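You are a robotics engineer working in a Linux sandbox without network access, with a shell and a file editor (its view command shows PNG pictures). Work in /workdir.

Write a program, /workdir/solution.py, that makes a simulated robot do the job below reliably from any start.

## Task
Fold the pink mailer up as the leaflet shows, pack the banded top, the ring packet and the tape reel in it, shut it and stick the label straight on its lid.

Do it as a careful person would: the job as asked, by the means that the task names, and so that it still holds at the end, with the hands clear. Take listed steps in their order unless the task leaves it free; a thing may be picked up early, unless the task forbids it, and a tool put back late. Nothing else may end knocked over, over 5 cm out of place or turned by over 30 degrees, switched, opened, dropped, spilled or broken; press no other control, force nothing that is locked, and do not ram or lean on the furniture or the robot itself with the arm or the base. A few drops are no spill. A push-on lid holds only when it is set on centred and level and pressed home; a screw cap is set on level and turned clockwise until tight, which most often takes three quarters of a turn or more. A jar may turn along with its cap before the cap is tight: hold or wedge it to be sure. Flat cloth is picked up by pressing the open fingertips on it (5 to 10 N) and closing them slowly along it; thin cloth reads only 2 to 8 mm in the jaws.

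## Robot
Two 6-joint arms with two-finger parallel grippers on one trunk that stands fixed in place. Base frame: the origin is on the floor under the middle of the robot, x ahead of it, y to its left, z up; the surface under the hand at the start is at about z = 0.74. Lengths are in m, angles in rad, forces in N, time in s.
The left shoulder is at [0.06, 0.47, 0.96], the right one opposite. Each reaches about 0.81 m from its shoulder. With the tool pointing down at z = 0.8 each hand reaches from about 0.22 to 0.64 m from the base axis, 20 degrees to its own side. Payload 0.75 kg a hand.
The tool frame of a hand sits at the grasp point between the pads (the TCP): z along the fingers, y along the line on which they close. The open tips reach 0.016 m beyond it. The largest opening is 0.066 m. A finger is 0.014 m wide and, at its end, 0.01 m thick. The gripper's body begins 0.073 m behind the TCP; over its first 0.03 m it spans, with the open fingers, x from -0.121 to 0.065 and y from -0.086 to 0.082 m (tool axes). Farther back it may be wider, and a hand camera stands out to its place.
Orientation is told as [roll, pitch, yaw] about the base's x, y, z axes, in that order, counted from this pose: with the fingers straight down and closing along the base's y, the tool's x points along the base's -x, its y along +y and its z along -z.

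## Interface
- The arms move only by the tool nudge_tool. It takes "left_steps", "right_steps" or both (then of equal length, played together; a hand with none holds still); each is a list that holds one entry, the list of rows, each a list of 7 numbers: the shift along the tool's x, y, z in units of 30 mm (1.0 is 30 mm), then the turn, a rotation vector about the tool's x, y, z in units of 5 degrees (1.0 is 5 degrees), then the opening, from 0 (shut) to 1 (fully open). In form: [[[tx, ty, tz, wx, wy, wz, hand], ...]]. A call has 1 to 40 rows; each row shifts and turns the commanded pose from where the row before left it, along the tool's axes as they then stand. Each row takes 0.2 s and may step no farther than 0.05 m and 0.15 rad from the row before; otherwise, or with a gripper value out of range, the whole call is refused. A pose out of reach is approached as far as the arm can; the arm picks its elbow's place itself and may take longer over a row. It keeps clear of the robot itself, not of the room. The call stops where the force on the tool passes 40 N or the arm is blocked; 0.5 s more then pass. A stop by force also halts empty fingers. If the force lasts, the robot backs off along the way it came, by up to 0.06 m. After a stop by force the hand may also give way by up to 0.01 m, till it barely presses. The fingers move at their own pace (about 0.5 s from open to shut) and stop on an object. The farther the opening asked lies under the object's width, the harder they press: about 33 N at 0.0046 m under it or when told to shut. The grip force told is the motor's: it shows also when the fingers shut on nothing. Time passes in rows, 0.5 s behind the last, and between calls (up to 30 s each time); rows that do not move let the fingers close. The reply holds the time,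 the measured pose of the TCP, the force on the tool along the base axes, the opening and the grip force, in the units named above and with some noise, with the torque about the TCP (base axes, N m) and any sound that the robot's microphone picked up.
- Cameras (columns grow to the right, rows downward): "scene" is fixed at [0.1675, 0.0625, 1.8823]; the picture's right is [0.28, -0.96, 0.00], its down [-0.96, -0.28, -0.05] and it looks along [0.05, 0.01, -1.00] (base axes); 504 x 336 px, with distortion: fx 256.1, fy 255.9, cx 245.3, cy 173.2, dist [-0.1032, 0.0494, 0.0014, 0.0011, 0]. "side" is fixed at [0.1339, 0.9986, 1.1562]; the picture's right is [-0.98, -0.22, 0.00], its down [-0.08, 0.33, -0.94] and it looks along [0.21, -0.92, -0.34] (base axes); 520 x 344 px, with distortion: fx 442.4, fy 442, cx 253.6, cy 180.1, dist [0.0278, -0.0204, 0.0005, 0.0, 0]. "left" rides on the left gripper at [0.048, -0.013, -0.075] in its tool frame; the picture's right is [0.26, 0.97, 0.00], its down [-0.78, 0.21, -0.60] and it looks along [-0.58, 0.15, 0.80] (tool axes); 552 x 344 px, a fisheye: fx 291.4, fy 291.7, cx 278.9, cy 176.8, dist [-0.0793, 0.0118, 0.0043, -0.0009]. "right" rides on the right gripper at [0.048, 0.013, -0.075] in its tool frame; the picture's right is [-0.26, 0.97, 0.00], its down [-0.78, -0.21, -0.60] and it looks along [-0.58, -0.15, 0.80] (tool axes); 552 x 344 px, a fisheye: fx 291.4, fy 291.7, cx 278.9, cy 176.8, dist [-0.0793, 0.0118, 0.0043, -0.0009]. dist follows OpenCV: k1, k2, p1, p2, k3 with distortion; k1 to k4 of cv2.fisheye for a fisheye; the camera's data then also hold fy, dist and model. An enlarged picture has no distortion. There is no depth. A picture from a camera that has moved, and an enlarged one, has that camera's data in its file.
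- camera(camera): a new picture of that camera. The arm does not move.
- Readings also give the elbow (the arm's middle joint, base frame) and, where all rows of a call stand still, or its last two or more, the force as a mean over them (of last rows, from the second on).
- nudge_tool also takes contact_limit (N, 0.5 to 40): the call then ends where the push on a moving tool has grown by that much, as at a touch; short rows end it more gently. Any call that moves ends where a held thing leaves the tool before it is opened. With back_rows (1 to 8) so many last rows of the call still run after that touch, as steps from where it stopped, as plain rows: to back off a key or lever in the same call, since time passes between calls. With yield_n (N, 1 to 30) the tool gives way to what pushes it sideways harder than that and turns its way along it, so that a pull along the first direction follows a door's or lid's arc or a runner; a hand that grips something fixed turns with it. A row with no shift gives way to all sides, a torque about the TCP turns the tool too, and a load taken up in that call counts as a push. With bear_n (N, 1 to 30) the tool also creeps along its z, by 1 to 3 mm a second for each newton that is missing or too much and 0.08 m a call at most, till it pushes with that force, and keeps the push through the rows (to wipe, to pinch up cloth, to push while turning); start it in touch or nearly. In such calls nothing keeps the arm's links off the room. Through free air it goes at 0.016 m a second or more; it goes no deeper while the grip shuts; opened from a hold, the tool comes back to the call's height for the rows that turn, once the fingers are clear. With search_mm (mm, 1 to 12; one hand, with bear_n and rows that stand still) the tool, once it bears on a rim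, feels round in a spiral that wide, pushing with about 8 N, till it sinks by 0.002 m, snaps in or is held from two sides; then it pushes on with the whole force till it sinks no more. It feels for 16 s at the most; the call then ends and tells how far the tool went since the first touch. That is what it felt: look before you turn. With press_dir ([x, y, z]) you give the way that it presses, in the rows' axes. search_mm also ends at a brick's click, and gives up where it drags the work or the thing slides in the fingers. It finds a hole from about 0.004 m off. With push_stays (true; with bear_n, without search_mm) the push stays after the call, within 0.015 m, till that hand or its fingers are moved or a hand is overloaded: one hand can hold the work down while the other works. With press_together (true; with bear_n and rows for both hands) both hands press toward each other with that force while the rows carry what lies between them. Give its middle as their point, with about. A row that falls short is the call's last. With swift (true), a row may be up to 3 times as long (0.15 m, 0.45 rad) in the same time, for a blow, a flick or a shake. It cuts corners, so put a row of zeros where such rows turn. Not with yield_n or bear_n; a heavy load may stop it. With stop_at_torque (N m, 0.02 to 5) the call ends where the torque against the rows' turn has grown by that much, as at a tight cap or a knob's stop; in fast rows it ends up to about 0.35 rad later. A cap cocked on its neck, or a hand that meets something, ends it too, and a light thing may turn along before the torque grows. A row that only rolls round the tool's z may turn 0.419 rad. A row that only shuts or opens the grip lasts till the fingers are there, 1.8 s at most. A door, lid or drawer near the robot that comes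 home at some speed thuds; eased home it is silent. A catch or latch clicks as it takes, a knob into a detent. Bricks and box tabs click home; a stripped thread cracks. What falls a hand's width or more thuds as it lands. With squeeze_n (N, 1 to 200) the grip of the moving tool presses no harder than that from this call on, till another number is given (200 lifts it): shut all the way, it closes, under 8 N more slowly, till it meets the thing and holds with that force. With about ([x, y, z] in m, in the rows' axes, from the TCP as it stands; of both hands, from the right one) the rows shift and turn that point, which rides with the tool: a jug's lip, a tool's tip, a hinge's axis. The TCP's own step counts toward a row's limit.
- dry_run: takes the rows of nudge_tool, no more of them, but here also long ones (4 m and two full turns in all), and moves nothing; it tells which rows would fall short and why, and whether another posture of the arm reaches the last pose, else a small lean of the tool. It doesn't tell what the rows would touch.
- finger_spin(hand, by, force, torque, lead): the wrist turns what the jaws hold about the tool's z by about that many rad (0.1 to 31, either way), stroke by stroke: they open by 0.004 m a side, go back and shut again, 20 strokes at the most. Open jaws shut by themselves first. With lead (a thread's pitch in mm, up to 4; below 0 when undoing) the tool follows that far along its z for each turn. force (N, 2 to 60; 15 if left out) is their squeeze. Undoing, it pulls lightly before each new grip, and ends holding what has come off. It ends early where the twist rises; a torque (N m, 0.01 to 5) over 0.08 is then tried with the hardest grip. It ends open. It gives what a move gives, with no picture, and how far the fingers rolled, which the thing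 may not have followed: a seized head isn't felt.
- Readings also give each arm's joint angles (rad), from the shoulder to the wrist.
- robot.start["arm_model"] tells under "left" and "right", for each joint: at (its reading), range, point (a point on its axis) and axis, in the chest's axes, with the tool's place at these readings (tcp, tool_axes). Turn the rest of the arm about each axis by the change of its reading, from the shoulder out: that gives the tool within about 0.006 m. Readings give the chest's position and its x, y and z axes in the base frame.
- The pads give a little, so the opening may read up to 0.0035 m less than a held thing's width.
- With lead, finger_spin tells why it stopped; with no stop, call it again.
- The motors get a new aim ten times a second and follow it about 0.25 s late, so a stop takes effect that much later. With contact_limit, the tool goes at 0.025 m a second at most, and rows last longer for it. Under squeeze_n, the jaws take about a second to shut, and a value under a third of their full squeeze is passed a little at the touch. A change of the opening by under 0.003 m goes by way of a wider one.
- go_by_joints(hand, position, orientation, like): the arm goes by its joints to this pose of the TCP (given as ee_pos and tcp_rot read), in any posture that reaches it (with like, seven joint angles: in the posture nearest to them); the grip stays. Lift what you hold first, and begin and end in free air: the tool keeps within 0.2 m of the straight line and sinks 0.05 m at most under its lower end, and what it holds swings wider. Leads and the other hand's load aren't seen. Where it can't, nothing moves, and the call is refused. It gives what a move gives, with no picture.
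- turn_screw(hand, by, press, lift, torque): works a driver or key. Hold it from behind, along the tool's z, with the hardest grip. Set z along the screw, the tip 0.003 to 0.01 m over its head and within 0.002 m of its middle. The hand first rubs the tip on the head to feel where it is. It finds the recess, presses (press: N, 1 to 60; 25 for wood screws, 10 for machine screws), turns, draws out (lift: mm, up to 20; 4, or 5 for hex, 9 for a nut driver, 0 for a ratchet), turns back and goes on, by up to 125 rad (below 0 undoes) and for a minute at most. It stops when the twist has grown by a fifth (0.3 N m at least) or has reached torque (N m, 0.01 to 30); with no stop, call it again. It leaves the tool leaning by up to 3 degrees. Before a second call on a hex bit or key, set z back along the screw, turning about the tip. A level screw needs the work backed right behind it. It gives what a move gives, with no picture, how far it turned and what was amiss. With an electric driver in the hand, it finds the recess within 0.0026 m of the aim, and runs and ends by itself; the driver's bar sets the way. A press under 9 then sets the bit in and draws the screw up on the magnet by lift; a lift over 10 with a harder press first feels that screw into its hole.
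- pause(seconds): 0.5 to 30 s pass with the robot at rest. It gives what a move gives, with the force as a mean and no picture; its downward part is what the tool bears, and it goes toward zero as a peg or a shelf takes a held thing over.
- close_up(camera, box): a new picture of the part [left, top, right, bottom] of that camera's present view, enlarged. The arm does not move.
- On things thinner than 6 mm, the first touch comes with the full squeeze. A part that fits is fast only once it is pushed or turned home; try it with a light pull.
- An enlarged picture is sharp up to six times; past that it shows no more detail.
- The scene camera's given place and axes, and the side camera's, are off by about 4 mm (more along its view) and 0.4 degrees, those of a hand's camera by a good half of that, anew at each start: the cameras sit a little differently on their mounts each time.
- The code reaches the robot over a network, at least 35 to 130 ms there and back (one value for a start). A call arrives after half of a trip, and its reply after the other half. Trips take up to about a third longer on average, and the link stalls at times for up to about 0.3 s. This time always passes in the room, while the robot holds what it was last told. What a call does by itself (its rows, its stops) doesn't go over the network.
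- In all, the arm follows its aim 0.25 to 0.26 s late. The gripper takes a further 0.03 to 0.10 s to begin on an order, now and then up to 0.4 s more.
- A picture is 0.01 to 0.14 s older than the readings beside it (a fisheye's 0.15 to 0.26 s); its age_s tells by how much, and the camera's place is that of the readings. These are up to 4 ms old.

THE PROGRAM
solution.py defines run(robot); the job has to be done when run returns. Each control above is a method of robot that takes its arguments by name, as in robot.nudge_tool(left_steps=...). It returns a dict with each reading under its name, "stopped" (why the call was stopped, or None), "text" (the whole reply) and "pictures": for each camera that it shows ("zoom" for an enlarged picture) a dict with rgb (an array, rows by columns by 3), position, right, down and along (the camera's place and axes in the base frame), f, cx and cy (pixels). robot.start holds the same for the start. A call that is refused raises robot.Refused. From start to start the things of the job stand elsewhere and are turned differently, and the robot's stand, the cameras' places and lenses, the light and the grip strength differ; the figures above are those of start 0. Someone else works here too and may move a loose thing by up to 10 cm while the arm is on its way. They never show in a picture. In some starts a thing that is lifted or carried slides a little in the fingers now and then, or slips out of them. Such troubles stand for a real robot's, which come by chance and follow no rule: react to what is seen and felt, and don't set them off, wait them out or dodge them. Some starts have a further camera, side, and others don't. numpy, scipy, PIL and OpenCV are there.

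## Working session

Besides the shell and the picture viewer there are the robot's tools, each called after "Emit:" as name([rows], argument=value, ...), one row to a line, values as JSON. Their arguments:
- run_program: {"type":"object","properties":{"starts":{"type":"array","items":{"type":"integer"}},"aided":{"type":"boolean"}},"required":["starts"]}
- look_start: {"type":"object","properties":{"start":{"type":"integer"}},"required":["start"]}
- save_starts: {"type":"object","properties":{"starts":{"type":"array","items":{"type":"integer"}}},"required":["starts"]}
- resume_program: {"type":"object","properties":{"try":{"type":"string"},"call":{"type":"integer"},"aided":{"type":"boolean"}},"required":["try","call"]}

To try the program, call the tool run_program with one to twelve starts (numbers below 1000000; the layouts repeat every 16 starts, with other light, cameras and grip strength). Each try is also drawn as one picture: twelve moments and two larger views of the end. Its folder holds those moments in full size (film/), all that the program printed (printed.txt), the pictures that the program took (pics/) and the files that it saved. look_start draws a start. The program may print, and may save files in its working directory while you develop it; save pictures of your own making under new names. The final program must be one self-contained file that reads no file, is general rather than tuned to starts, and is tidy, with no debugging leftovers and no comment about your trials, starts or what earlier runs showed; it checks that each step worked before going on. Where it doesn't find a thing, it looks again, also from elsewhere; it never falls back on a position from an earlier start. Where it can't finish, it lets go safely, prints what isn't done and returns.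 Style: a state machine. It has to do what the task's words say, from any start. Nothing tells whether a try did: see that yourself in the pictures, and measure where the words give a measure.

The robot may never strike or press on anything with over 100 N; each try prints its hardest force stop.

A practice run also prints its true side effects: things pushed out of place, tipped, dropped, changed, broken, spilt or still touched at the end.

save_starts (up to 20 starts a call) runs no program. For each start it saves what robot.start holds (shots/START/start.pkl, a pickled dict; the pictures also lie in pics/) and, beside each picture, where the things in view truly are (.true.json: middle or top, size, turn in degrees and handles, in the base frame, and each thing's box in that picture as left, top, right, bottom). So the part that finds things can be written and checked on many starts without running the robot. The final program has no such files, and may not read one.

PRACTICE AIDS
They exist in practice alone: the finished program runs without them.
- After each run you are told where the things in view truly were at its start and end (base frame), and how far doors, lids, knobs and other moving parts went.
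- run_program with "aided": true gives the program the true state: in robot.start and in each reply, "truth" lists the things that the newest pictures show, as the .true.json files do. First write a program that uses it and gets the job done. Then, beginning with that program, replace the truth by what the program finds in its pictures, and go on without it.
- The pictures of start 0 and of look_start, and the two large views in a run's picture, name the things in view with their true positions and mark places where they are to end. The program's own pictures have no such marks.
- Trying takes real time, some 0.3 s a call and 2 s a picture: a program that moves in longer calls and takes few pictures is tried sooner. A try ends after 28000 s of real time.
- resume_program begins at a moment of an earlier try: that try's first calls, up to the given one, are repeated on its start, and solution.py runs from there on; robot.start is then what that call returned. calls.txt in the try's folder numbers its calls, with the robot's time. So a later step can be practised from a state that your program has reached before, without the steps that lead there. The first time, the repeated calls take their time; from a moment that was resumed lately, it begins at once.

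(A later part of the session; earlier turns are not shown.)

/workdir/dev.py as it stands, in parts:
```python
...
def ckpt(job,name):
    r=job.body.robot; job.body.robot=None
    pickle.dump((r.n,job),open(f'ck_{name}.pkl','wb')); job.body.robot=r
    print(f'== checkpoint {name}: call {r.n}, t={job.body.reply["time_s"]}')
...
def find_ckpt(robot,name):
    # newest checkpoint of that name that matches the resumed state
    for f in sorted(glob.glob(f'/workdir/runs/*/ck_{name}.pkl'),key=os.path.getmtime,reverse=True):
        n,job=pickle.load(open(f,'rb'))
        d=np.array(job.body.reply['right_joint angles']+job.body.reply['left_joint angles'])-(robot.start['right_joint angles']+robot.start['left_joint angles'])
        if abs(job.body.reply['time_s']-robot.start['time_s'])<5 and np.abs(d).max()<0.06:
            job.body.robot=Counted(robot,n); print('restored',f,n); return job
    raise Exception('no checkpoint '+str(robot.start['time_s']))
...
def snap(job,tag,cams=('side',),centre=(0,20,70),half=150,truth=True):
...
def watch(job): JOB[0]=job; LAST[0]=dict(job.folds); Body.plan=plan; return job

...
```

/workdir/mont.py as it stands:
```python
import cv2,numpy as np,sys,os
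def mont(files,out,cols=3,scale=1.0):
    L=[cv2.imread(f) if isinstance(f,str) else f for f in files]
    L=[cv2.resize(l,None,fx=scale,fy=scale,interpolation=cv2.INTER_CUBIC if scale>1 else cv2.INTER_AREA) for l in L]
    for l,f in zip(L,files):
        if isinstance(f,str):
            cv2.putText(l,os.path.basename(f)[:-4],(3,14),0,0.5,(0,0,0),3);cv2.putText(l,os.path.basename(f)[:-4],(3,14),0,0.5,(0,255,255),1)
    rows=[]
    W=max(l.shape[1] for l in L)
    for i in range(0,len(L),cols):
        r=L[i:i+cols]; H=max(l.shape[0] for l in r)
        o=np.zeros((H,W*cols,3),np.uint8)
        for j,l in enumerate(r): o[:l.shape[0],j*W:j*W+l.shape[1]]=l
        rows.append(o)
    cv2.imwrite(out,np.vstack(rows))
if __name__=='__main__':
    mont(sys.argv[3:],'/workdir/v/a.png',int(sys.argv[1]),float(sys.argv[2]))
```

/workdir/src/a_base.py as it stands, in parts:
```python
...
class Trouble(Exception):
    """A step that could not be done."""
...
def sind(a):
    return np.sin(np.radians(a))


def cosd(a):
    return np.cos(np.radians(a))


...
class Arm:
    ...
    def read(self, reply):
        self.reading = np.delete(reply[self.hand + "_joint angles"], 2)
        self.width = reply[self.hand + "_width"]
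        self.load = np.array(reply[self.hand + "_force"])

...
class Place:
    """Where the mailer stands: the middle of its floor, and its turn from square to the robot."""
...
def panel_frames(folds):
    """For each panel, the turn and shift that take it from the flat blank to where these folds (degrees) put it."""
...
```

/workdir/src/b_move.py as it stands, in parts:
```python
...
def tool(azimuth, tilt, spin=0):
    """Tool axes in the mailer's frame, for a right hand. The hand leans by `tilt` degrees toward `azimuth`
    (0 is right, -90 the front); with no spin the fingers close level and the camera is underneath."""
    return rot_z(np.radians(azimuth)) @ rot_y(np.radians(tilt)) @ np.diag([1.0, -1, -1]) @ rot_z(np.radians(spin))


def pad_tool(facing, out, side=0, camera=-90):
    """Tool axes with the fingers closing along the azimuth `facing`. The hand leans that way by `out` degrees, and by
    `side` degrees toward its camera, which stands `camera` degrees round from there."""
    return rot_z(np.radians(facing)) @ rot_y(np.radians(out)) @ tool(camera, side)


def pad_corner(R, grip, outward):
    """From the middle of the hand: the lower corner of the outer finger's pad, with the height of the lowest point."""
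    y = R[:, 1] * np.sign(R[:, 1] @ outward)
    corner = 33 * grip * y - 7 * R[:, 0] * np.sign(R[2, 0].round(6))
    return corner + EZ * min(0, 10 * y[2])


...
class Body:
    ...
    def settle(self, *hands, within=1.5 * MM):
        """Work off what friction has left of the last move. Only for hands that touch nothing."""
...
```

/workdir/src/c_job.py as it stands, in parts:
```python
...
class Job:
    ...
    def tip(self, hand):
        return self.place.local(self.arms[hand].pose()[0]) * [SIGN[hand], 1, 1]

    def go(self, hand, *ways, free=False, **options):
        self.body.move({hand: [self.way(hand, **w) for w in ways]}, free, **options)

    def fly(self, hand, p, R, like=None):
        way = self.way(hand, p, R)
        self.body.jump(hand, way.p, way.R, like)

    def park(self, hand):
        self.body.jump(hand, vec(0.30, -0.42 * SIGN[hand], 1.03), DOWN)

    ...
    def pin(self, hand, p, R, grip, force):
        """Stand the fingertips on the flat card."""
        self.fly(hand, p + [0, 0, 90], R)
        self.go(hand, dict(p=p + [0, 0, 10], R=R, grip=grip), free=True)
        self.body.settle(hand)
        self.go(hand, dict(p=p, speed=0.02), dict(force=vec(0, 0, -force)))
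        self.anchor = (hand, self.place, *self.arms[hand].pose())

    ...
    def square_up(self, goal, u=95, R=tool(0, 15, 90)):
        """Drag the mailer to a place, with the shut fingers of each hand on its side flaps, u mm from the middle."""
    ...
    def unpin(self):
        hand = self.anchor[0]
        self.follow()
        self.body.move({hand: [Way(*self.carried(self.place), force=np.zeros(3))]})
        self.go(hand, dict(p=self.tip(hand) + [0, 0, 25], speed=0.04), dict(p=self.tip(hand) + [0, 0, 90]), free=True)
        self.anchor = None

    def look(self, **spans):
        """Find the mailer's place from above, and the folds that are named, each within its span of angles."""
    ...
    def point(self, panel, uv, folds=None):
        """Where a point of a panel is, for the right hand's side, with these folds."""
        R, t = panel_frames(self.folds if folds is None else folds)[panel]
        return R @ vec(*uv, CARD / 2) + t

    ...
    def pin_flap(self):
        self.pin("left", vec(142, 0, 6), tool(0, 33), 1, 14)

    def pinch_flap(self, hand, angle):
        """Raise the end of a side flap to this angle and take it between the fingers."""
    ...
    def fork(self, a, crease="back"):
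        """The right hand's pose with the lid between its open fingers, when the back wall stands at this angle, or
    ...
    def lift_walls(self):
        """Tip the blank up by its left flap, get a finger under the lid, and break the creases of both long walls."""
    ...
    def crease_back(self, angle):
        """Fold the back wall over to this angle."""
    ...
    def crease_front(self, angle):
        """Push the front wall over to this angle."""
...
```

```bash
cd /workdir; cat src/c_job.py; cat dev.py; cat solution.py
```

```text
# ---------------------------------------------------------------- the job

def other(hand):
    return "left" if hand == "right" else "right"


class Job:
    def __init__(self, robot):
        self.body = Body(robot)
        self.arms = self.body.arms
        self.place = None
        self.anchor = None
        self.folds = {}

    # -- poses in the mailer's frame, written for the right hand; the left hand's are their mirror images

    def way(self, hand, p=None, R=None, force=None, place=None, **rest):
        place = place or self.place
        mirror = np.diag([SIGN[hand], 1.0, 1.0])
        return Way(None if p is None else place.at(mirror @ p),
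                   None if R is None else place.R @ mirror @ R @ np.diag([1.0, SIGN[hand], 1.0]),
                   force=None if force is None else place.R @ mirror @ force, **rest)

    def tip(self, hand):
        return self.place.local(self.arms[hand].pose()[0]) * [SIGN[hand], 1, 1]

    def go(self, hand, *ways, free=False, **options):
        self.body.move({hand: [self.way(hand, **w) for w in ways]}, free, **options)

    def fly(self, hand, p, R, like=None):
        way = self.way(hand, p, R)
        self.body.jump(hand, way.p, way.R, like)

    def park(self, hand):
        self.body.jump(hand, vec(0.30, -0.42 * SIGN[hand], 1.03), DOWN)

    # -- finding and calibrating

    def limber(self):
        """Move both hands up, down, out and in through free air, to learn their joints' friction."""
        def pose(hand, x, y, z):
            return [Way(vec(x, -y * SIGN[hand], z), DOWN, speed=0.1)]

        for point in ((0.36, 0.26, 0.93), (0.36, 0.26, 0.96), (0.40, 0.21, 0.96), (0.40, 0.21, 0.92), (0.36, 0.26, 0.94),
                      (0.39, 0.22, 0.92), (0.39, 0.22, 0.96), (0.35, 0.27, 0.96), (0.35, 0.27, 0.92), (0.30, 0.42, 1.03)):
            self.body.move({hand: pose(hand, *point) for hand in HANDS}, free=True)

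    def survey(self):
        body = self.body
        for hand in HANDS:
            self.park(hand)
        self.limber()
        rough = find_blank(body.picture("scene"))
        if rough is None:
            raise Trouble("the flat mailer was not found")
        above = body.from_above(rough.at(blank_outline()[0]))
        self.place = fit_blank(above, rough)
        views = []
        square = Place(self.place.x[0], self.place.x[1], 0)
        for hand in HANDS:
            for k, (u, v, w, azimuth, tilt, spin) in enumerate((
                    (80, -10, 150, -60, 20, 30), (40, 60, 110, -80, 35, 0), (90, 40, 100, 20, 30, 80),
                    (110, 0, 140, -30, 10, -30), (70, -20, 90, -70, 30, -70), (30, 30, 130, -30, 35, -20))):
                way = self.way(hand, vec(u, v, w), tool(azimuth, tilt, spin), place=square, speed=0.12)
                try:
                    if k == 0:
                        body.jump(hand, way.p, way.R)
                    body.move({hand: [way, Way(rows=2)]}, free=True)
                except Trouble as e:
                    print(hand, k, e)
                    continue
                view = body.picture(hand)
                weight = locate_camera(view, self.place)
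                if weight is not None:
                    views.append((view, weight))
            self.park(hand)
        self.place, rms = calibrate(body, self.place, views)
        print("calibrated", len(views), round(rms, 2), self.place.x, [np.round(a.lag[:, 1:3].ravel() * 1000, 1) for a in self.arms.values()])
        P, N = blank_outline()
        P, N = self.place.at(P), N @ self.place.R.T
        for reach in (14, 6, 3):
            seen, edge, normal = above.match_outline(P, N, reach)
            fit = least_squares(lambda x: np.r_[((above.project(P[seen], turn(x[:3]) @ above.told[0], above.told[1] + x[3:]) - edge) * normal).sum(1), x / 0.005],
                                body.scene_error, loss="soft_l1", f_scale=0.5, x_scale=0.01)
            body.scene_error = fit.x
            body.correct(above)
        body.scene.camera = "scene"
        body.correct(body.scene)

    # -- holding the card down

    def pin(self, hand, p, R, grip, force):
        """Stand the fingertips on the flat card."""
        self.fly(hand, p + [0, 0, 90], R)
        self.go(hand, dict(p=p + [0, 0, 10], R=R, grip=grip), free=True)
        self.body.settle(hand)
        self.go(hand, dict(p=p, speed=0.02), dict(force=vec(0, 0, -force)))
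        self.anchor = (hand, self.place, *self.arms[hand].pose())

    def follow(self):
        """The card has gone where the hand that pins it has."""
        hand, place, p0, R0 = self.anchor
        p1, R1 = self.arms[hand].pose()
        yaw = turn_of(R1 @ R0.T)[2]
        self.place = Place(*(p1 + rot_z(yaw) @ (place.origin - p0))[:2], place.x[2] + yaw)

    def carried(self, goal):
        """The pose of the pinning hand that has the card at `goal`."""
        _, place, p0, R0 = self.anchor
        return goal.at(place.local(p0)), goal.R @ place.R.T @ R0

    def slide(self, x, y):
        """Drag the mailer there with the hand that pins it."""
        hand, goal = self.anchor[0], Place(x, y, self.place.x[2])
        pull = 3 * unit(goal.origin - self.place.origin)
        self.body.move({hand: [Way(force=pull - 10 * EZ), Way(*self.carried(goal), speed=0.05), Way(force=-10 * EZ)]})
        self.follow()

    def square_up(self, goal, u=95, R=tool(0, 15, 90)):
        """Drag the mailer to a place, with the shut fingers of each hand on its side flaps, u mm from the middle."""
        for _ in range(6):
            miss = goal.x - self.place.x
            print("  square", np.round(miss * [1000, 1000, 57.3], 1))
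            if np.abs(miss / [0.008, 0.012, 0.05]).max() < 1:
                return
            start, end = self.place, Place(*goal.x[:2], self.place.x[2] + np.clip(miss[2], -0.36, 0.36))
            stance = start if self.folds else Place(np.clip(start.x[0], 0.29, 0.35), start.x[1], 0)

            def stand(height, place=start, **rest):
                ways = {h: self.way(h, vec(u, 0, height), R, place=stance, **rest) for h in HANDS}
                return {h: Way(place.at(start.local(w.p)), place.R @ start.R.T @ w.R, 0, w.force, w.speed)
                        for h, w in ways.items()}

            def both(*steps, free=False):
                self.body.move({h: [s[h] for s in steps] for h in HANDS}, free)

            for hand, way in stand(90).items():
                if np.linalg.norm(turn_of(way.R.T @ self.arms[hand].pose()[1])) > 0.5:
                    self.body.jump(hand, way.p, way.R)
            both(stand(90, speed=0.15), stand(12), free=True)
            both(stand(2, speed=0.03), stand(2, force=-7 * EZ))
            both(*[stand(2, Place(*x), speed=0.05) for x in np.linspace(start.x, end.x, 4)[1:]])
            both(stand(2, end, force=0 * EZ), stand(40, end))
            self.place = end
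            self.look(**{name: (a - 12, a + 6) for name, a in self.folds.items() if name in ("front", "back") and a > 5})
        raise Trouble("the mailer could not be squared up")

    def unpin(self):
        hand = self.anchor[0]
        self.follow()
        self.body.move({hand: [Way(*self.carried(self.place), force=np.zeros(3))]})
        self.go(hand, dict(p=self.tip(hand) + [0, 0, 25], speed=0.04), dict(p=self.tip(hand) + [0, 0, 90]), free=True)
        self.anchor = None

    def look(self, **spans):
        """Find the mailer's place from above, and the folds that are named, each within its span of angles."""
        spans = {name.replace("_", " "): span for name, span in spans.items()}
        view = self.body.from_above(np.r_[rim_points(self.place, self.folds, self.body.scene.t),
                                          self.place.at(blank_outline()[0])])
        place, folds = self.place, dict(self.folds)
        for reaches in ((20, 10, 5), (6, 4, 3)):
            for name, (low, high) in spans.items():
                folds[name] = scan_fold([view], place, folds, name, np.arange(low, high + 1, 3))
            place, folds, doubt, n = fit_mailer([view], place, folds, list(spans), reaches)
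        print("  look", np.round((place.x - self.place.x) * [1000, 1000, 57.3], 1), n,
              {k: "%.1f+-%.1f" % (folds[k], doubt[k]) for k in spans})
        self.place, self.folds = place, folds
        if self.anchor:
            self.anchor = (self.anchor[0], place, *self.arms[self.anchor[0]].pose())

    def point(self, panel, uv, folds=None):
        """Where a point of a panel is, for the right hand's side, with these folds."""
        R, t = panel_frames(self.folds if folds is None else folds)[panel]
        return R @ vec(*uv, CARD / 2) + t

    def raise_flap(self, hand, angle, v=-22, grip=0.8):
        """Lay the outer finger's pad against the end of a side flap, lift it by friction and, once it is steep, take
        it deeper between the fingers. The other hand pins the card."""
        arm, edge, R, push = self.arms[hand], (232.8, v), pad_tool(0, 8), -7 * EX
        start = vec(*edge, -1) - pad_corner(R, grip, EX)

        def raised(a):
            shift = self.point("right inner", edge, {"right top": a}) - self.point("right inner", edge, {})
            return dict(p=start + shift + R[:, 2] * np.interp(a, [42, 62], [0, 18]), speed=0.06,
                        force=panel_frames({"right top": a})["right inner"][0] @ push * np.interp(a, [20, 40, 55], [1, 0.6, 0]))

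        self.fly(hand, start + 90 * EZ, R)
        for _ in range(5):
            self.go(hand, dict(p=start + [8, 0, 10], R=R, grip=grip), free=True)
            self.body.settle(hand)
            unloaded = arm.width
            self.go(hand, dict(p=start + 8 * EX, speed=0.02), dict(force=-2 * EZ),
                    dict(p=start - 2 * EX, force=push - 2 * EZ, rows=3), dict(p=start + [-2, 0, 7], force=push, rows=10),
                    raised(12))
            print("  edge", round((self.tip(hand) - raised(12)["p"])[0], 1), round((arm.width - unloaded) / MM, 1))
            if (self.tip(hand) - raised(12)["p"])[0] > -6 and arm.width - unloaded > 0.5 * MM:
                self.go(hand, *[raised(a) for a in np.linspace(18, angle, int(angle / 7))])
                return True
            self.go(hand, dict(p=start + [12, 0, 28], force=0 * EZ))
        return False

    # -- the back and front walls

    def pin_flap(self):
        self.pin("left", vec(142, 0, 6), tool(0, 33), 1, 14)

    def pinch_flap(self, hand, angle):
        """Raise the end of a side flap to this angle and take it between the fingers."""
        self.park(hand)
        self.pin(other(hand), vec(0, -15, 6), tool(0, 33), 0, 14)
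        for _ in range(3):
            self.look()
            if self.raise_flap(hand, angle):
                p = self.point("right inner", (213, -22), {"right top": angle})
                self.go(hand, dict(p=p, R=pad_tool(0, 90 - angle), grip=0.12, rows=5), dict(grip=0, rows=3))
                if self.arms[hand].width > 1.2 * MM:
                    self.folds[hand + " top"] = angle
                    return True
                self.go(hand, dict(grip=0.8), dict(p=p + [30, 0, 50]))
            self.park(hand)
        return False

    def fork(self, a, crease="back"):
        """The right hand's pose with the lid between its open fingers, when the back wall stands at this angle, or
        when the whole blank is raised by this angle about the front crease."""
        R, grip = tool(0, 60, np.interp(a, [10, 146], [80, -35])), np.interp(a, [100, 101], [1, 0.5])
        p = against(R, {"back": a}, ["lid"], (60, np.interp(a, [30, 100], [171, 151])), -1, grip)
        if crease == "front":
            p = p + 98 * vec(0, cosd(a) - 1, sind(a))
        return dict(p=np.maximum(p, [-np.inf, -np.inf, 41]), R=R, grip=grip)

    def enter_fork(self, a):
        entry = self.fork(a)
        self.fly("right", vec(200, 100, 200), entry["R"], vec(0.5, 0.8, 1.6, -1.6, -0.9, 2.2))
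        self.go("right", dict(entry, p=entry["p"] + [95, 0, 30]), dict(entry, p=entry["p"] + [90, 0, 0]),
                dict(entry, speed=0.05), free=True)

    def swing_fork(self, start, end, crease="back"):
        angles = np.linspace(start, end, int(abs(end - start) / 9) + 2)[1:]
        self.go("right", *[self.fork(a, crease) for a in angles], free=True)

    def leave_fork(self, a):
        leave = self.fork(a)
        self.go("right", dict(p=leave["p"] - 110 * leave["R"][:, 2]), free=True)

    def lift_walls(self):
        """Tip the blank up by its left flap, get a finger under the lid, and break the creases of both long walls."""
        if not self.pinch_flap("left", 62):
            raise Trouble("flap")
        self.unpin()
        p, R = self.tip("left"), pad_tool(0, 28)
        pitch, pivot = turn(np.radians(10) * EX), vec(0, -121, 0)
        self.go("left", dict(p=pitch @ (p - pivot) + pivot + 2 * EZ, R=pitch @ R, speed=0.04))
        self.place = Place(self.place.x[0] + 0.03, *self.place.x[1:])
        self.go("left", dict(p=pitch @ (p - pivot) + pivot + 2 * EZ, R=pitch @ R, speed=0.04))
        self.enter_fork(0)
        snap(self, "forked")
        self.go("left", dict(p=p + 15 * EZ, R=R, speed=0.04), dict(grip=0.6), dict(p=p + 15 * EZ - 70 * R[:, 2]))
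        self.folds["left top"] = 15
        self.pin("left", vec(20, -75, 6), tool(0, 22, -90), 0, 14)
        snap(self, "pinned")
        self.swing_fork(6, 58, "front")
        snap(self, "front")
        self.swing_fork(58, 10, "front")
        self.unpin()
        snap(self, "free")
        self.folds["front"] = 20
        self.pin("left", vec(0, -28, 6), tool(0, 33), 0, 14)
        self.folds["back"] = 78
        self.swing_fork(15, 78)
        snap(self, "78")
        self.folds["back"] = 30
        self.swing_fork(78, 20)
        self.leave_fork(20)
        self.slide(0.37, self.place.x[1])
        self.unpin()
        self.look(back=(10, 55), front=(0, 45), left_top=(0, 50))

    def crease_back(self, angle):
        """Fold the back wall over to this angle."""
        rest = self.folds["back"]
        self.enter_fork(rest - 10)
        self.folds["back"] = angle
        self.swing_fork(rest - 10, angle)
        snap(self, "over")
        self.body.call("pause", seconds=20)
        self.folds["back"] = 80
        self.swing_fork(angle, 68)
        self.leave_fork(68)

    def crease_front(self, angle):
        """Push the front wall over to this angle."""
        def push(a):
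            R = pad_tool(-90, np.interp(a, [50, 110], [10, 32]), 8, 90)
            if a < 65:
                p = self.point("front", (30, -121.3), {"front": a}) - pad_corner(R, 0.5, -EY)
                p = p + R[:, 2] * np.interp(a, [12, 22], [10, 17])
            else:
                p = against(R, {"front": a}, ["front"], (25, -104), 1, 0.5)
            along = vec(0, cosd(a), -sind(a))
            return dict(p=p, R=R, grip=0.5, speed=0.06, force=along * np.interp(a, [25, 55], [4, 0]))

        rest = self.folds["front"]
        entry = dict(push(rest), force=0 * EZ)
        self.fly("right", entry["p"] + [0, -8, 80], entry["R"])
        self.go("right", dict(entry, p=entry["p"] + [0, -8, 30]), dict(entry, p=entry["p"] + [0, -8, 0]), free=True)
        self.go("right", dict(push(rest), rows=3), *[push(a) for a in np.linspace(rest, 70, 7)[1:]])
        snap(self, "70")
        self.folds["front"] = angle
        self.go("right", *[push(a) for a in np.linspace(70, angle, 9)[1:]], free=True)
        snap(self, "over")
        self.body.call("pause", seconds=20)
        self.folds["front"] = 80
        leave = push(68)
        self.go("right", *[push(a) for a in np.linspace(angle, 68, 7)[1:]], dict(p=leave["p"] - 50 * leave["R"][:, 2]),
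                dict(p=vec(190, -100, 150)), free=True)
# development harness: loads src/*.py into one module, checkpoints, snapshots
import sys,types,glob,pickle,os,json
def load():
    m=types.ModuleType('job'); sys.modules['job']=m
    for f in sorted(glob.glob('/workdir/src/*.py')): exec(compile(open(f).read(),f,'exec'),m.__dict__)
    return m
J=load(); globals().update({k:v for k,v in J.__dict__.items() if not k.startswith('__')})
np.set_printoptions(precision=3,suppress=True,linewidth=200)
class Counted:
    def __init__(s,robot,n=0): s._r=robot; s.n=n; s.start=robot.start; s.Refused=robot.Refused; s.truth={}
    def __getattr__(s,k):
        f=getattr(s._r,k)
        def g(**a):
            s.n+=1
            r=f(**a)
            for t in r.get('truth',[]): s.truth[t['name']]=dict(t,n=s.n)
            for l in r['text'].split('\n'):
                if 'sound' in l or 'heard' in l or 'short' in l: print('  [%d] %s'%(s.n,l))
            if 'left_force' in r:
                with open('log.txt','a') as o: o.write('%d %s t=%.1f '%(s.n,k,r['time_s'])+' '.join('%s p%s F%s w%.1f'%(h[0],np.round(np.array(r[h+'_ee_pos'])*1000).astype(int),np.round(r[h+'_force']).astype(int),r[h+'_width']*1000) for h in HANDS)+'\n')
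            if r['stopped']: print('  [%d] STOP'%s.n,r['stopped'])
            return r
        return g
def ckpt(job,name):
    r=job.body.robot; job.body.robot=None
    pickle.dump((r.n,job),open(f'ck_{name}.pkl','wb')); job.body.robot=r
    print(f'== checkpoint {name}: call {r.n}, t={job.body.reply["time_s"]}')
def restore(robot,path):
    n,job=pickle.load(open(path,'rb')); job.body.robot=Counted(robot,n); return job
def find_ckpt(robot,name):
    # newest checkpoint of that name that matches the resumed state
    for f in sorted(glob.glob(f'/workdir/runs/*/ck_{name}.pkl'),key=os.path.getmtime,reverse=True):
        n,job=pickle.load(open(f,'rb'))
        d=np.array(job.body.reply['right_joint angles']+job.body.reply['left_joint angles'])-(robot.start['right_joint angles']+robot.start['left_joint angles'])
        if abs(job.body.reply['time_s']-robot.start['time_s'])<5 and np.abs(d).max()<0.06:
            job.body.robot=Counted(robot,n); print('restored',f,n); return job
    raise Exception('no checkpoint '+str(robot.start['time_s']))
SN=[0]
def snap(job,tag,cams=('side',),centre=(0,20,70),half=150,truth=True):
    b=job.body; SN[0]+=1
    cams=[c for c in cams if c!='side' or getattr(job,'has_side',True)]
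    for c in cams:
        if c=='side':
            if not hasattr(b,'side_view'): b.side_view=b.picture('side')
            v=b.side_view; P=job.place.at(centre); q=v.project(P); h=half*MM*v.data['f']/np.linalg.norm(P-v.t)
            v=b.picture('side',[max(0,q[0]-1.5*h),max(0,q[1]-h),min(519,q[0]+1.5*h),min(343,q[1]+h)])
        elif c=='scene': v=b.from_above(job.place.at(np.array(centre)+np.array([[1,1,0],[-1,1,0],[1,-1,0],[-1,-1,0]])*half*0.8))
        else: v=b.picture(c)
        cv2.imwrite(f's{SN[0]:02d}_{tag}_{c}.png',v.rgb[:,:,::-1]); 
        vv=View.__new__(View); vv.__dict__={k:x for k,x in v.__dict__.items() if k not in('light','pink','evidence')}
        pickle.dump((vv,job.place.x,{h:(a.q,a.width) for h,a in job.arms.items()},dict(b.robot.truth),b.robot.n),open(f's{SN[0]:02d}_{tag}_{c}.pkl','wb'))
    state(job,f'{SN[0]:02d} {tag}',len(cams) if truth else 0)
def state(job,tag,k=0):
    b=job.body; T=b.robot.truth; s=''
    if k:
        for n,t in sorted(T.items()):
            if t['n']>b.robot.n-k and 'now' in t and abs(t['now'])>0.5: s+=' %s=%d'%(''.join(w[0] for w in n.split()[2:]).upper(),round(t['now']))
        m=T.get('pink mailer')
        if m and m['n']>b.robot.n-k: s+=' | box %s yaw %.1f tilt %s'%(np.round(job.place.local(m['centre'])).astype(int),m['yaw']+90-np.degrees(job.place.x[2]),m['tilt'])
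    print(f'[{b.robot.n}] {tag}:',' '.join('%s%s e%s F%s w%.0f'%(h[0].upper(),np.round(job.place.local(a.pose()[0])).astype(int),np.round(b.error(h)@job.place.R/MM).astype(int),np.round(a.load@job.place.R).astype(int),a.width/MM) for h,a in job.arms.items() if a.pose()[0][2]<1.0).replace('  ',' ').replace('  ',' '),s)

def tip(job,h,tag=''):
    a=job.arms[h]; print('   ',tag,h[0].upper(),np.round(job.place.local(a.pose()[0]),1),'dq',np.round((a.q-a.aim)*1000).astype(int),'F',np.round(a.load@job.place.R).astype(int))

import clear
JOB=[None]; LAST=[{}]
_plan=Body.plan
def plan(self,ways):
    steps=_plan(self,ways); job=JOB[0]
    if job is not None and job.place is not None and not getattr(job,'nocheck',0):
        n=max(map(len,steps.values())); res={}; f0,f1=LAST[0],dict(job.folds)
        for i in sorted(set(np.linspace(0,n-1,min(n,6)).astype(int))):
            t=(i+1)/n; f={k:f0.get(k,0)*(1-t)+f1.get(k,0)*t for k in {*f0,*f1}}
            clear.check(job,{h:steps[h][i][:2] if h in steps else (a.q,a.grip) for h,a in self.arms.items()},f,res)
        LAST[0]=f1; r=clear.report(res,6)
        if r: print('  [%d] near: %s'%(self.robot.n+1,r))
    return steps
def watch(job): JOB[0]=job; LAST[0]=dict(job.folds); Body.plan=plan; return job

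def short(n): return n.replace('pink mailer ','').replace(' wall top',' top').replace(' wall','').replace('tuck flap','tuck').replace('lid wing','wing')
def true_folds(T): return {short(n):t['now'] for n,t in T.items() if 'now' in t}
def reload_view(f):
    vv,px,Q,T,n=pickle.load(open(f,'rb')); v=View(dict(vv.data,rgb=vv.rgb)); v.R,v.t=vv.R,vv.t; v.camera=vv.camera
    return v,Place(*px),T
def overlay(v,place,folds,scale=1):
    im=cv2.resize(v.rgb[:,:,::-1].copy(),None,fx=scale,fy=scale,interpolation=cv2.INTER_CUBIC)
    for q in v.project(rim_points(place,folds,v.t)):
        if abs(q).max()<3000: cv2.circle(im,tuple(np.round((q+0.5)*scale-0.5).astype(int).tolist()),1 if scale>1 else 0,(0,255,0),-1)
    return im

J.snap=snap
def run_view(job,path):
    d=json.load(open(path[:-4]+'.json')); v=View(dict(d,rgb=cv2.imread(path)[:,:,::-1].copy())); v.camera='scene'; job.body.correct(v); return v
import sys; sys.path.insert(0,'/workdir')
from dev import *
def run(robot):
    job=watch(find_ckpt(robot,'square'))
    job.lift_walls()
    job.pin_flap(); job.look(back=(10,55))
    job.crease_back(150)
    job.unpin(); job.park('left'); job.park('right')
    job.look(back=(60,100),front=(0,45))
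    ckpt(job,'back')
    job.square_up(Place(0.415,job.place.x[1],0),200,tool(0,8,180))
    job.park('right'); job.pin_flap(); job.look(front=(0,45))
    job.crease_front(150)
    job.unpin(); job.park('left'); job.park('right')
    job.look(back=(60,100),front=(50,100))
    snap(job,'end')
    ckpt(job,'walls')
```

```bash
cd /workdir; cat clear.py; cat opt.py; cat t3.py; cat sh.py; ls runs | tail -30; ls pics v start0/pics shots | head -80
```

```text
# dev only: clearance of planned moves against panels, table, plate and the other hand
import numpy as np, cv2, sys
J=sys.modules['job']
def box(x,y,z,s=12):
    g=[np.linspace(a,b,max(2,int(abs(b-a)/s)+2)) for a,b in (x,y,z)]
    P=np.stack(np.meshgrid(*g),-1).reshape(-1,3)
    on=sum((P[:,i]==g[i][0])|(P[:,i]==g[i][-1]) for i in range(3))>0
    return P[on]
FIX={'rail':box((-30,30),(-84,84),(-117,-89)),'cam':box((35,66),(-30,30),(-115,-88)),'brk':box((-121,-35),(-25,25),(-160,-113)),'wrist':box((-32,32),(-32,32),(-245,-115))}
def parts(arm,q,grip):
    p,R,pts,_=arm.chain(q); g=grip*33; F=[]
    for z in np.arange(28,89,6):
        w=min(28,7+21*z/66); t=min(26,max(10,0.45*z))
        F+=[(x,s*(g+y),-z) for x in(-w,0,w) for s in(-1,1) for y in ((0,) if x else (0,t))]
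    out={k:v*1e-3@R.T+p for k,v in dict(FIX,fing=np.array(F)).items()}
    d=J.unit(pts[2]-pts[3]); a=J.unit(np.cross(d,[0,0,1.])); b=np.cross(d,a)
    out['fore']=np.array([pts[3]+d*s+0.03*(a*np.cos(k)+b*np.sin(k)) for s in np.arange(0,0.3,0.02) for k in np.arange(0,6.28,0.785)])
    return out
def seg_dist(P,poly):
    A=np.array(poly,float); B=np.roll(A,-1,0); D=B-A
    t=np.clip(((P[:,None]-A)*D).sum(2)/((D*D).sum(1)+1e-9),0,1); d=np.linalg.norm(P[:,None]-A-t[...,None]*D,axis=2).min(1)
    c=((A[:,1]>P[:,None,1])!=(B[:,1]>P[:,None,1]))&(P[:,None,0]<D[:,0]*(P[:,None,1]-A[:,1])/(D[:,1]+1e-12)+A[:,0])
    return np.where(c.sum(1)%2,0,d)
def check(job,Q,folds,res):
    S={h:parts(job.arms[h],*Q[h]) for h in Q}
    def note(k,d): res[k]=min(res.get(k,1e9),d)
    fr=J.panel_frames(folds)
    for h,ps in S.items():
        for k,P in ps.items():
            note((h[0],k,'table'),(P[:,2].min()-0.74)*1e3)
            note((h[0],k,'plate'),np.maximum(P[:,0]-0.18,P[:,2]-0.833).min()*1e3)
            L=job.place.local(P)
            if np.abs(L).max(1).min()>300: continue
            for n,(R,t) in fr.items():
                X=(L-t)@R; near=np.abs(X[:,2]-1.35)<20
                if near.any(): note((h[0],k,n),np.hypot(seg_dist(X[near,:2],J.PANELS[n][3]),X[near,2]-1.35).min()-1.35)
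    from scipy.spatial import cKDTree
    for k,P in S['left'].items():
        T=cKDTree(P)
        for k2,P2 in S['right'].items(): note(('l',k,'R'+k2),T.query(P2,distance_upper_bound=0.1)[0].min()*1e3-18)
def report(res,limit=8):
    return ' '.join('%s:%s-%s=%.0f'%(*k,d) for k,d in sorted(res.items(),key=lambda x:x[1]) if d<limit)
# dev only: clearance of one hand in the mailer frame (right hand), for choosing orientations
import sys; sys.path.insert(0,'/workdir')
from dev import *
from clear import FIX,seg_dist,box
FIXF={'rail':box((-30,30),(-84,84),(-117,-89),9),'cam':box((35,66),(-30,30),(-115,-88),9),'brk':box((-121,-35),(-25,25),(-160,-113),10),'wrist':box((-32,32),(-32,32),(-245,-115),14)}
def hand_pts(grip,z0=20):
    g=grip*33; F=[]
    for z in np.arange(z0,89,4):
        w=min(28,7+21*z/66); t=min(26,max(10,0.45*z))
        F+=[(x,s*(g+y),-z) for s in(-1,1) for x,y in ((-w,0),(w,0),(-7,t),(7,t),(-(w+7)/2,t/2),((w+7)/2,t/2))]
    return dict(FIXF,fing=np.array(F))
def gaps(p,R,grip,folds,skip=(),z0=20,names=None):
    out={}; fr=panel_frames(folds)
    for k,P in hand_pts(grip,z0).items():
        L=P@R.T+p; out[k,'table']=L[:,2].min()-3
        for n,(Rn,t) in fr.items():
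            if (k,n) in skip or (names and n not in names): continue
            X=(L-t)@Rn; near=np.abs(X[:,2]-1.35)<25
            if near.any(): out[k,n]=np.hypot(seg_dist(X[near,:2],PANELS[n][3]),np.maximum(0,np.abs(X[near,2]-1.35)-5)).min()+min(0,0)
    return out
def worst(g,n=3): return ' '.join('%s-%s=%.0f'%(*k,v) for k,v in sorted(g.items(),key=lambda x:x[1])[:n])
from opt import *
import itertools
def tip_at(wall,a,lean=82):
    s=1 if wall=='back' else -1
    R,t=panel_frames({wall:lean,'right %s ear'%wall:a})['right %s ear'%wall]
    p=R@vec(80+np.interp(a,[0,90,155],[36,32,32]),s*61,-10)+t
    p[2]=13; return p
N=['front','back','lid','tuck','right wing','right front ear','right back ear']
for wall,otherfold in (('back',0),('front',80)):
  o='right %s ear'%('front' if wall=='back' else 'back'); me='right %s ear'%wall
  for a in (0,45,90,125,155):
    p=tip_at(wall,a); res=[]
    for az,tilt,cam in itertools.product(range(-80,41,15),(22,30,38,46),range(-30,121,25)):
        R=tool(az,tilt,az-cam); c=99; G={}
        for lean in (78,88):
            g=gaps(p,R,0,{'back':lean,'front':lean,me:a,o:otherfold},skip=[('fing',me)]+([('fing',o)] if otherfold else []),names=N)
            for k,v in g.items(): G[k]=min(G.get(k,99),v)
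            if min(G.values())<4: break
        G.pop(('fing','table'))
        if min(G.values())<4: continue
        Rn,t=panel_frames({wall:82,me:a})[me]; P=J.finger_shape([1,-1])@R.T+p; X=(P-t)@Rn
        ov=seg_dist(X[:,:2],PANELS[me][3])==0
        h=P[ov][np.argmax(X[ov,2])][2] if ov.any() else 99
        res.append((min(min(G.values()),16)-0.5*max(0,h-22),az,tilt,cam,round(h),worst(G,1)))
    res.sort(reverse=True); print(wall,a,np.round(p),len(res))
    for r in res[:7]: print('    %.0f'%r[0],r[1:])
# montage of the snapshots of the newest run:  sh.py cols scale [pattern] [run]
import sys,glob,os
from mont import mont
D=sys.argv[4] if len(sys.argv)>4 else max(glob.glob('/workdir/runs/*'),key=os.path.getmtime)
pat=sys.argv[3] if len(sys.argv)>3 else 's*'
F=sorted(sum([glob.glob(f'{D}/{p}.png') for p in pat.split(',')],[])); print(D,len(F))
if not F: F=[D+"/film.png"]
mont(F,'/workdir/v/a.png',int(sys.argv[1]),float(sys.argv[2]))
019_start9
020_start5
021_start12
021_start5
022_start5
023_start5
024_start5
025_start5
026_start5
027_start5
028_start5
029_start5
030_start5
031_start5
032_start5
033_start5
034_start5
035_start5
036_start5
037_start5
038_start5
039_start5
040_start5
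041_start5
042_start5
043_start5
044_start5
045_start5
046_start5
047_start5
pics:

shots:
0
1
10
11
12
13
14
15
2
3
4
5
6
7
8
9

start0/pics:
000_left.json
000_left.png
000_right.json
000_right.png
000_scene.json
000_scene.png
000_side.json
000_side.png

v:
a.png
all.png
b.png
blank.png
s0_left.png
s0_right.png
s0_scene.png
s0_side.png
```

View /workdir/start0/pics/000_scene.png

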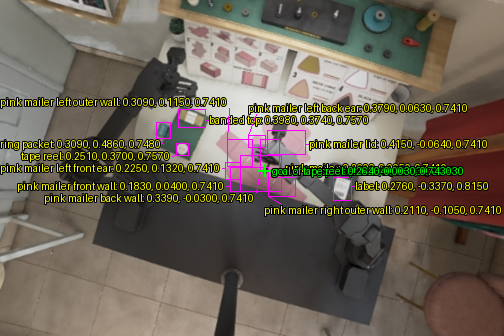

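View /workdir/start0/pics/000_side.png

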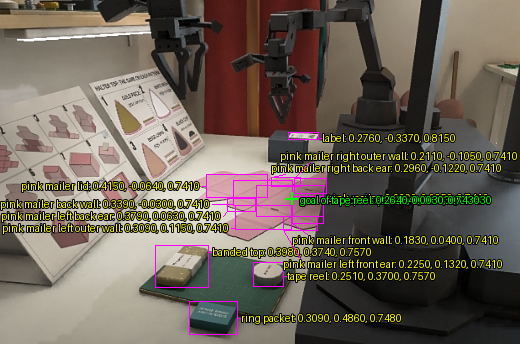

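```bash
cd /workdir; python - <<'E'
import re
s=open('src/c_job.py').read()
a=s.index('    def raise_flap'); b=s.index('    # -- the back and front walls')
s=s[:a]+'''    def catch_flap(self, hand, v=-22, grip=0.8):
        """Lay the outer finger's pad against the end of a flat side flap and bend it up by friction, so that it stays
        off the table. The other hand pins the card."""
        arm, edge, R, push = self.arms[hand], (232.8, v), pad_tool(0, 8), -7 * EX
        start = vec(*edge, -1) - pad_corner(R, grip, EX)

        def raised(a):
            shift = self.point("right inner", edge, {"right top": a}) - self.point("right inner", edge, {})
            return dict(p=start + shift, speed=0.06,
                        force=panel_frames({"right top": a})["right inner"][0] @ push * np.interp(a, [20, 45], [1, 0.5]))

        self.fly(hand, start + 90 * EZ, R)
        for _ in range(5):
            self.go(hand, dict(p=start + [8, 0, 10], R=R, grip=grip), free=True)
            self.body.settle(hand)
            unloaded = arm.width
            self.go(hand, dict(p=start + 8 * EX, speed=0.02), dict(force=-2 * EZ),
                    dict(p=start - 2 * EX, force=push - 2 * EZ, rows=3), dict(p=start + [-2, 0, 7], force=push, rows=10),
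                    raised(12))
            print("  edge", round((self.tip(hand) - raised(12)["p"])[0], 1), round((arm.width - unloaded) / MM, 1))
            if (self.tip(hand) - raised(12)["p"])[0] > -6 and arm.width - unloaded > 0.5 * MM:
                self.go(hand, *[raised(a) for a in np.linspace(18, 48, 5)],
                        dict(p=raised(48)["p"] + [26, 0, 0], force=0 * EZ), dict(p=start + [14, 0, 25]), free=True)
                return True
            self.go(hand, dict(p=start + [12, 0, 28], force=0 * EZ))
        return False

    def take_flap(self, hand, v=-22, grip=0.8):
        """Swing up the end of a side flap that stands off the table, and shut the fingers on it."""
        def raised(a, away=0):
            R = pad_tool(0, np.interp(a, [16, 62], [12, 28]))
            edge = self.point("right inner", (232.8 + away, v), {"right top": a})
            return dict(p=edge - 33 * grip * R[:, 1] * np.sign(R[0, 1]) + 15 * R[:, 2], R=R, grip=grip, speed=0.06,
                        force=vec(-cosd(a), 0, -sind(a)) * np.interp(a, [30, 55], [4, 0]) * (away == 0))

        self.go(hand, dict(raised(16, 10), p=raised(16)["p"] + [10, 0, 0]), free=True)
        self.go(hand, dict(raised(16), rows=3), *[raised(a) for a in np.linspace(16, 62, 7)[1:]])
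        self.go(hand, dict(p=self.point("right inner", (215, v), {"right top": 62}), grip=0.12, rows=5), dict(grip=0, rows=3))
        return self.arms[hand].width > 1.2 * MM

'''+s[b:]
a=s.index('    def pinch_flap'); b=s.index('    def fork(')
s=s[:a]+'''    def pinch_flap(self, hand):
        """Raise the end of a side flap and take it between the fingers. The other hand pins the card."""
        for _ in range(3):
            self.look()
            if self.catch_flap(hand):
                snap(self, "caught")
                if self.take_flap(hand):
                    self.folds[hand + " top"] = 62
                    return
                self.go(hand, dict(grip=0.8), dict(p=self.tip(hand) + [30, 0, 50]))
            self.park(hand)
        raise Trouble("the %s side flap could not be lifted" % hand)

'''+s[b:]
s=s.replace('''        if not self.pinch_flap("left", 62):
            raise Trouble("flap")
''','''        self.park("left")
        self.pin("right", vec(0, -15, 6), tool(0, 33), 0, 14)
        self.pinch_flap("left")
        snap(self, "pinched")
''')
s=s.replace('self.look(back=(10, 55), front=(0, 45), left_top=(0, 50))','self.look(back=(0, 55), front=(0, 45), left_top=(0, 50))')
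open('src/c_job.py','w').write(s)
E
cat > solution.py <<'E'
import sys; sys.path.insert(0,'/workdir')
from dev import *
def run(robot):
    job=watch(find_ckpt(robot,'square'))
    job.lift_walls()
    snap(job,'lifted')
    ckpt(job,'lifted')
    job.pin_flap(); job.look(back=(0,55))
    job.crease_back(150)
    job.unpin(); job.park('left'); job.park('right')
    job.look(back=(0,100),front=(0,45))
    ckpt(job,'back')
    job.square_up(Place(0.415,job.place.x[1],0),200,tool(0,8,180))
    job.park('right'); job.pin_flap(); job.look(front=(0,45))
    job.crease_front(150)
    job.unpin(); job.park('left'); job.park('right')
    job.look(back=(60,100),front=(0,100))
    snap(job,'end')
    ckpt(job,'walls')
E
```

```text
(no output)
```

Emit:
resume_program(try="021_start5", call=52, aided=true)

```text
start 5: the program ran to its end; ended at 289 s after 103 calls; force stops 0; side effects: none; picture: runs/048_start5/film.png
truly, at the start (base frame, m): pink mailer middle [0.334, 0.048, 0.741], turned -101.0 degrees; banded top middle [0.447, 0.372, 0.757], turned -83.0 degrees; pink mailer inside top [0.338, 0.047, 0.743], turned -101.0 degrees; ring packet middle [0.372, 0.389, 0.757], turned -95.0 degrees; tape reel middle [0.304, 0.341, 0.757], turned -87.0 degrees; label middle [0.325, -0.325, 0.815], turned -90.0 degrees; small green board middle [0.378, 0.369, 0.744], turned -87.0 degrees; pink mailer left inner wall middle [0.373, 0.243, 0.741], turned to 0.0 degrees (shut 90.0, open 0.0); pink mailer left wall top middle [0.365, 0.205, 0.741], turned to 0.0 degrees (shut 90.0, open 0.0); pink mailer right outer wall middle [0.31, -0.07, 0.741], turned to -0.0 degrees (shut 90.0, open 0.0); pink mailer right front ear middle [0.232, -0.035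, 0.741], turned to -0.0 degrees (shut 90.0, open 0.0); pink mailer right wall top middle [0.302, -0.109, 0.741], turned to 0.0 degrees (shut 90.0, open 0.0); pink mailer front wall middle [0.25, 0.065, 0.741], turned to -0.0 degrees (shut 90.0, open 0.0); pink mailer left outer wall middle [0.357, 0.166, 0.741], turned to -0.0 degrees (shut 90.0, open 0.0); pink mailer right back ear middle [0.396, -0.068, 0.741], turned to 0.0 degrees (shut 90.0, open 0.0); pink mailer right inner wall middle [0.295, -0.147, 0.741], turned to 0.0 degrees (shut 90.0, open 0.0)
truly, at the end (base frame, m): pink mailer middle [0.409, 0.022, 0.742], turned -89.0 degrees; banded top middle [0.447, 0.372, 0.757], turned -83.0 degrees; pink mailer inside top [0.413, 0.023, 0.743], turned -89.0 degrees; ring packet middle [0.372, 0.389, 0.757], turned -95.0 degrees; tape reel middle [0.304, 0.341, 0.757], turned -87.0 degrees; label middle [0.325, -0.325, 0.815], turned -90.0 degrees; label feeder middle [0.365, -0.325, 0.777], turned -90.0 degrees; small green board middle [0.378, 0.369, 0.744], turned -87.0 degrees; pink mailer left inner wall middle [0.404, 0.22, 0.75], turned to 12.2 degrees (shut 90.0, open 0.0); pink mailer left lid wing middle [0.474, 0.123, 0.859], turned to 0.9 degrees (shut 90.0, open 0.0); skirt on a hanger middle [0.548, -0.725, 1.092], turned -178.0 degrees; pink mailer right inner wall middle [0.414, -0.176, 0.742], turned to 0.1 degrees (shut 90.0, open 0.0); pink mailer left wall top middle [0.405, 0.182, 0.742], turned to 1.9 degrees (shut 90.0, open 0.0); pink mailer left front ear middle [0.354, 0.123, 0.776], turned to -0.9 degrees (shut 90.0, open 0.0); pink mailer right wall top middle [0.413, -0.137, 0.742], turned to -0.1 degrees (shut 90.0, open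 0.0); pink mailer right lid wing middle [0.479, -0.075, 0.859], turned to -0.4 degrees (shut 90.0, open 0.0)
truly, parts that move: pink mailer left inner wall turns from 90 (shut) to 0 (open) degrees: 0 at the start, 0 to 36.9 on the way, 12.2 at the end; pink mailer left wall top turns from 90 (shut) to 0 (open) degrees: 0 at the start, -3.8 to 14.5 on the way, 1.9 at the end; pink mailer right outer wall turns from 90 (shut) to 0 (open) degrees: -0 at the start, -0.5 to 1 on the way, 0 at the end; pink mailer right front ear turns from 90 (shut) to 0 (open) degrees: -0 at the start, -10.2 to 1.4 on the way, -0.9 at the end; pink mailer right wall top turns from 90 (shut) to 0 (open) degrees: 0 at the start, -0.2 to 0.1 on the way, -0.1 at the end; pink mailer front wall turns from 90 (shut) to 0 (open) degrees: -0 at the start, -0 to 141.5 on the way, 84.2 at the end; pink mailer left outer wall turns from 90 (shut) to 0 (open) degrees: -0 at the start, -2.6 to 11.2 on the way, -0 at the end; pink mailer right back ear turns from 90 (shut) to 0 (open) degrees: 0 at the start, -13.7 to 0.1 on the way, -1.1 at the end
t 9
[92] 05 front: L[-21 -74 5] e[-1 1 -1] F[-2 -2 6] w0 R[ 52 45 193] e[ 2 3 -4] F[-4 8 -4] w66  BW=8 FW=52 LFE=1 LWT=3 L=2 RFE=1 RLW=17 | box [ -8 -22  42] yaw 2.8 tilt 53
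[96] 06 free: L[-12 -70 106] e[ 5 3 10] F[ 0 0 -6] w0 R[ 45 164 58] e[ 2 0 -1] F[ 4 -7 4] w66  FW=17 LFE=1 LLW=1 LOW=1 L=1 RFE=1 RLW=6 | box [-7 -3 16] yaw 3.0 tilt 15
  [101] near: r:fing-right wing=-1 l:rail-back=3 r:fing-lid=5 l:rail-lid=5 l:rail-left wing=6 l:rail-left back ear=6
[102] 07 78: L[ 2 -26 6] e[2 2 0] F[-1 -1 18] w0 R[ 60 56 118] e[ 6 11 1] F[-3 9 -5] w66  BW=75 FW=17 LFE=1 LOW=1 L=5 RFE=1 RLW=13 | box [-5  0  1] yaw 3.0 tilt 0
  [103] near: r:fing-right wing=-1 r:rail-right wing=5 r:fing-lid=6
  [104] near: r:fing-right wing=-1
  look [ 5.8 -0.8  2.8] 264 {'back': '30.0+-0.5', 'front': '15.5+-2.0', 'left top': '19.2+-1.4'}
[109] 08 lifted: L[ 1 -30 94] e[ 1 1 -3] F[ 0 0 -5] w0 R[137 125 117] e[ 0 1 -1] F[-3 4 -5] w66  BW=28 FW=17 LFE=1 RFE=1 RLW=12 | box [-6 -5  2] yaw 0.4 tilt 0
== checkpoint lifted: call 109, t=166.6
  look [ 1.2 -1.1 -0.1] 260 {'back': '29.9+-0.6'}
  [115] near: r:fing-right wing=-0 r:rail-right wing=5
  [116] near: r:fing-right wing=-1 l:brk-left wing=5
[117] 09 over: L[-143 -2 6] e[0 0 0] F[-3 -5 24] w66 R[ 65 -43 56] e[0 8 8] F[0 2 9] w34  LBE=-6 LIW=18 LLW=1 LWT=3 L=9 RBE=-6 RFE=1 RLW=-7 | box [-6 -6  1] yaw 0.5 tilt 0
  [119] near: r:fing-right wing=-1 r:fing-lid=5 r:rail-right wing=6
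  [119] STOP stopped in row 4 (right hand): the held thing left the tool; the commanded pose is now the measured one
  look [-0.   0.7 -0.1] 290 {'back': '85.2+-0.1', 'front': '13.6+-1.8'}
== checkpoint back: call 126, t=221.9
  square [48.6  0.   1. ]
  [130] near: l:fing-left inner=3
  [131] near: l:fing-left inner=2
  [132] near: l:fing-left inner=2
  look [-6.7  2.2 -0.4] 297 {'front': '16.5+-0.5', 'back': '82.0+-0.1'}
  square [ 6.7 -2.2  0.4]
  look [ 1.5 -1.6 -0. ] 285 {'front': '16.4+-0.5'}
[145] 10 70: L[-143 -1 6] e[0 1 0] F[-2 -4 22] w66 R[ 20 -64 54] e[ -5 -10 -3] F[-11 3 -4] w33  BW=81 FW=60 LBE=-1 LFE=1 LIW=12 LLW=1 LWT=2 RFE=1 | box [-7 -5  2] yaw 0.4 tilt 0
  [146] near: r:fing-front=-1
[147] 11 over: L[-143 0 7] e[1 2 1] F[-3 -4 20] w66 R[18 3 42] e[-7 -8 2] F[ 12 -10 12] w34  BW=81 FW=139 LBE=-1 LFE=-4 LIW=12 LWT=2 L=1 RBE=-1 RFE=-3 | box [-7 -4  1] yaw 1.4 tilt 0
  look [-0.3 -0.3  0.5] 419 {'back': '81.5+-0.1', 'front': '78.2+-0.2'}
[155] 12 end:   LFE=-1 LIW=12 LLW=1 LWT=2 | box [-6 -4  2] yaw 0.2 tilt 0
== checkpoint walls: call 155, t=288.6
```

```bash
cd /workdir; python sh.py 3 0.62 's*'; head -12 runs/048_start5/printed.txt
```

```text
/workdir/runs/048_start5 12
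restored /workdir/runs/021_start5/ck_square.pkl 52
  look [ 2.7  2.3 -0.9] 303 {}
  edge -8.9 0.0
  edge 1.2 1.0
[72] 01 caught: L[-219 -21 29] e[2 1 0] F[1 1 3] w53 R[ 2 -17 5] e[-1 1 -1] F[ 4 -1 17] w0  LIW=9 LWT=-1 | box [-5 -6  1] yaw 1.0 tilt 0
[76] 02 pinched: L[-181 -21 53] e[2 1 0] F[2 3 1] w2 R[ 0 -17 6] e[-2 0 0] F[ 0 -1 16] w0  LIW=36 LOW=11 LWT=14 | box [-7 -6  1] yaw 1.0 tilt 0
[83] 03 forked: L[-180 -30 72] e[2 2 1] F[-3 -3 1] w2 R[ 48 167 40] e[ 5 2 -1] F[ 6 -6 4] w66  BW=1 LIW=36 LOW=11 LWT=14 RLW=5 | box [-7 -3 21] yaw 1.8 tilt 9
  [89] left hand out of reach, approached as far as the arm can: row 5 (row 5: the arm would meet the robot's body; short by 0.004 m and 0.017 rad)
[90] 04 pinned: L[-20 -74 5] e[ 0 1 -1] F[2 2 6] w0 R[ 44 164 40] e[ 0 -1 -1] F[ 3 -5 1] w66  BW=4 FW=8 LFE=1 LWT=3 L=1 RFE=1 RLW=8 | box [-7 -3 11] yaw 1.8 tilt 9
[92] 05 front: L[-21 -74 5] e[-1 1 -1] F[-2 -2 6] w0 R[ 52 45 193] e[ 2 3 -4] F[-4 8 -4] w66  BW=8 FW=52 LFE=1 LWT=3 L=2 RFE=1 RLW=17 | box [ -8 -22  42] yaw 2.8 tilt 53
[96] 06 free: L[-12 -70 106] e[ 5 3 10] F[ 0 0 -6] w0 R[ 45 164 58] e[ 2 0 -1] F[ 4 -7 4] w66  FW=17 LFE=1 LLW=1 LOW=1 L=1 RFE=1 RLW=6 | box [-7 -3 16] yaw 3.0 tilt 15
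  [101] near: r:fing-right wing=-1 l:rail-back=3 r:fing-lid=5 l:rail-lid=5 l:rail-left wing=6 l:rail-left back ear=6
```

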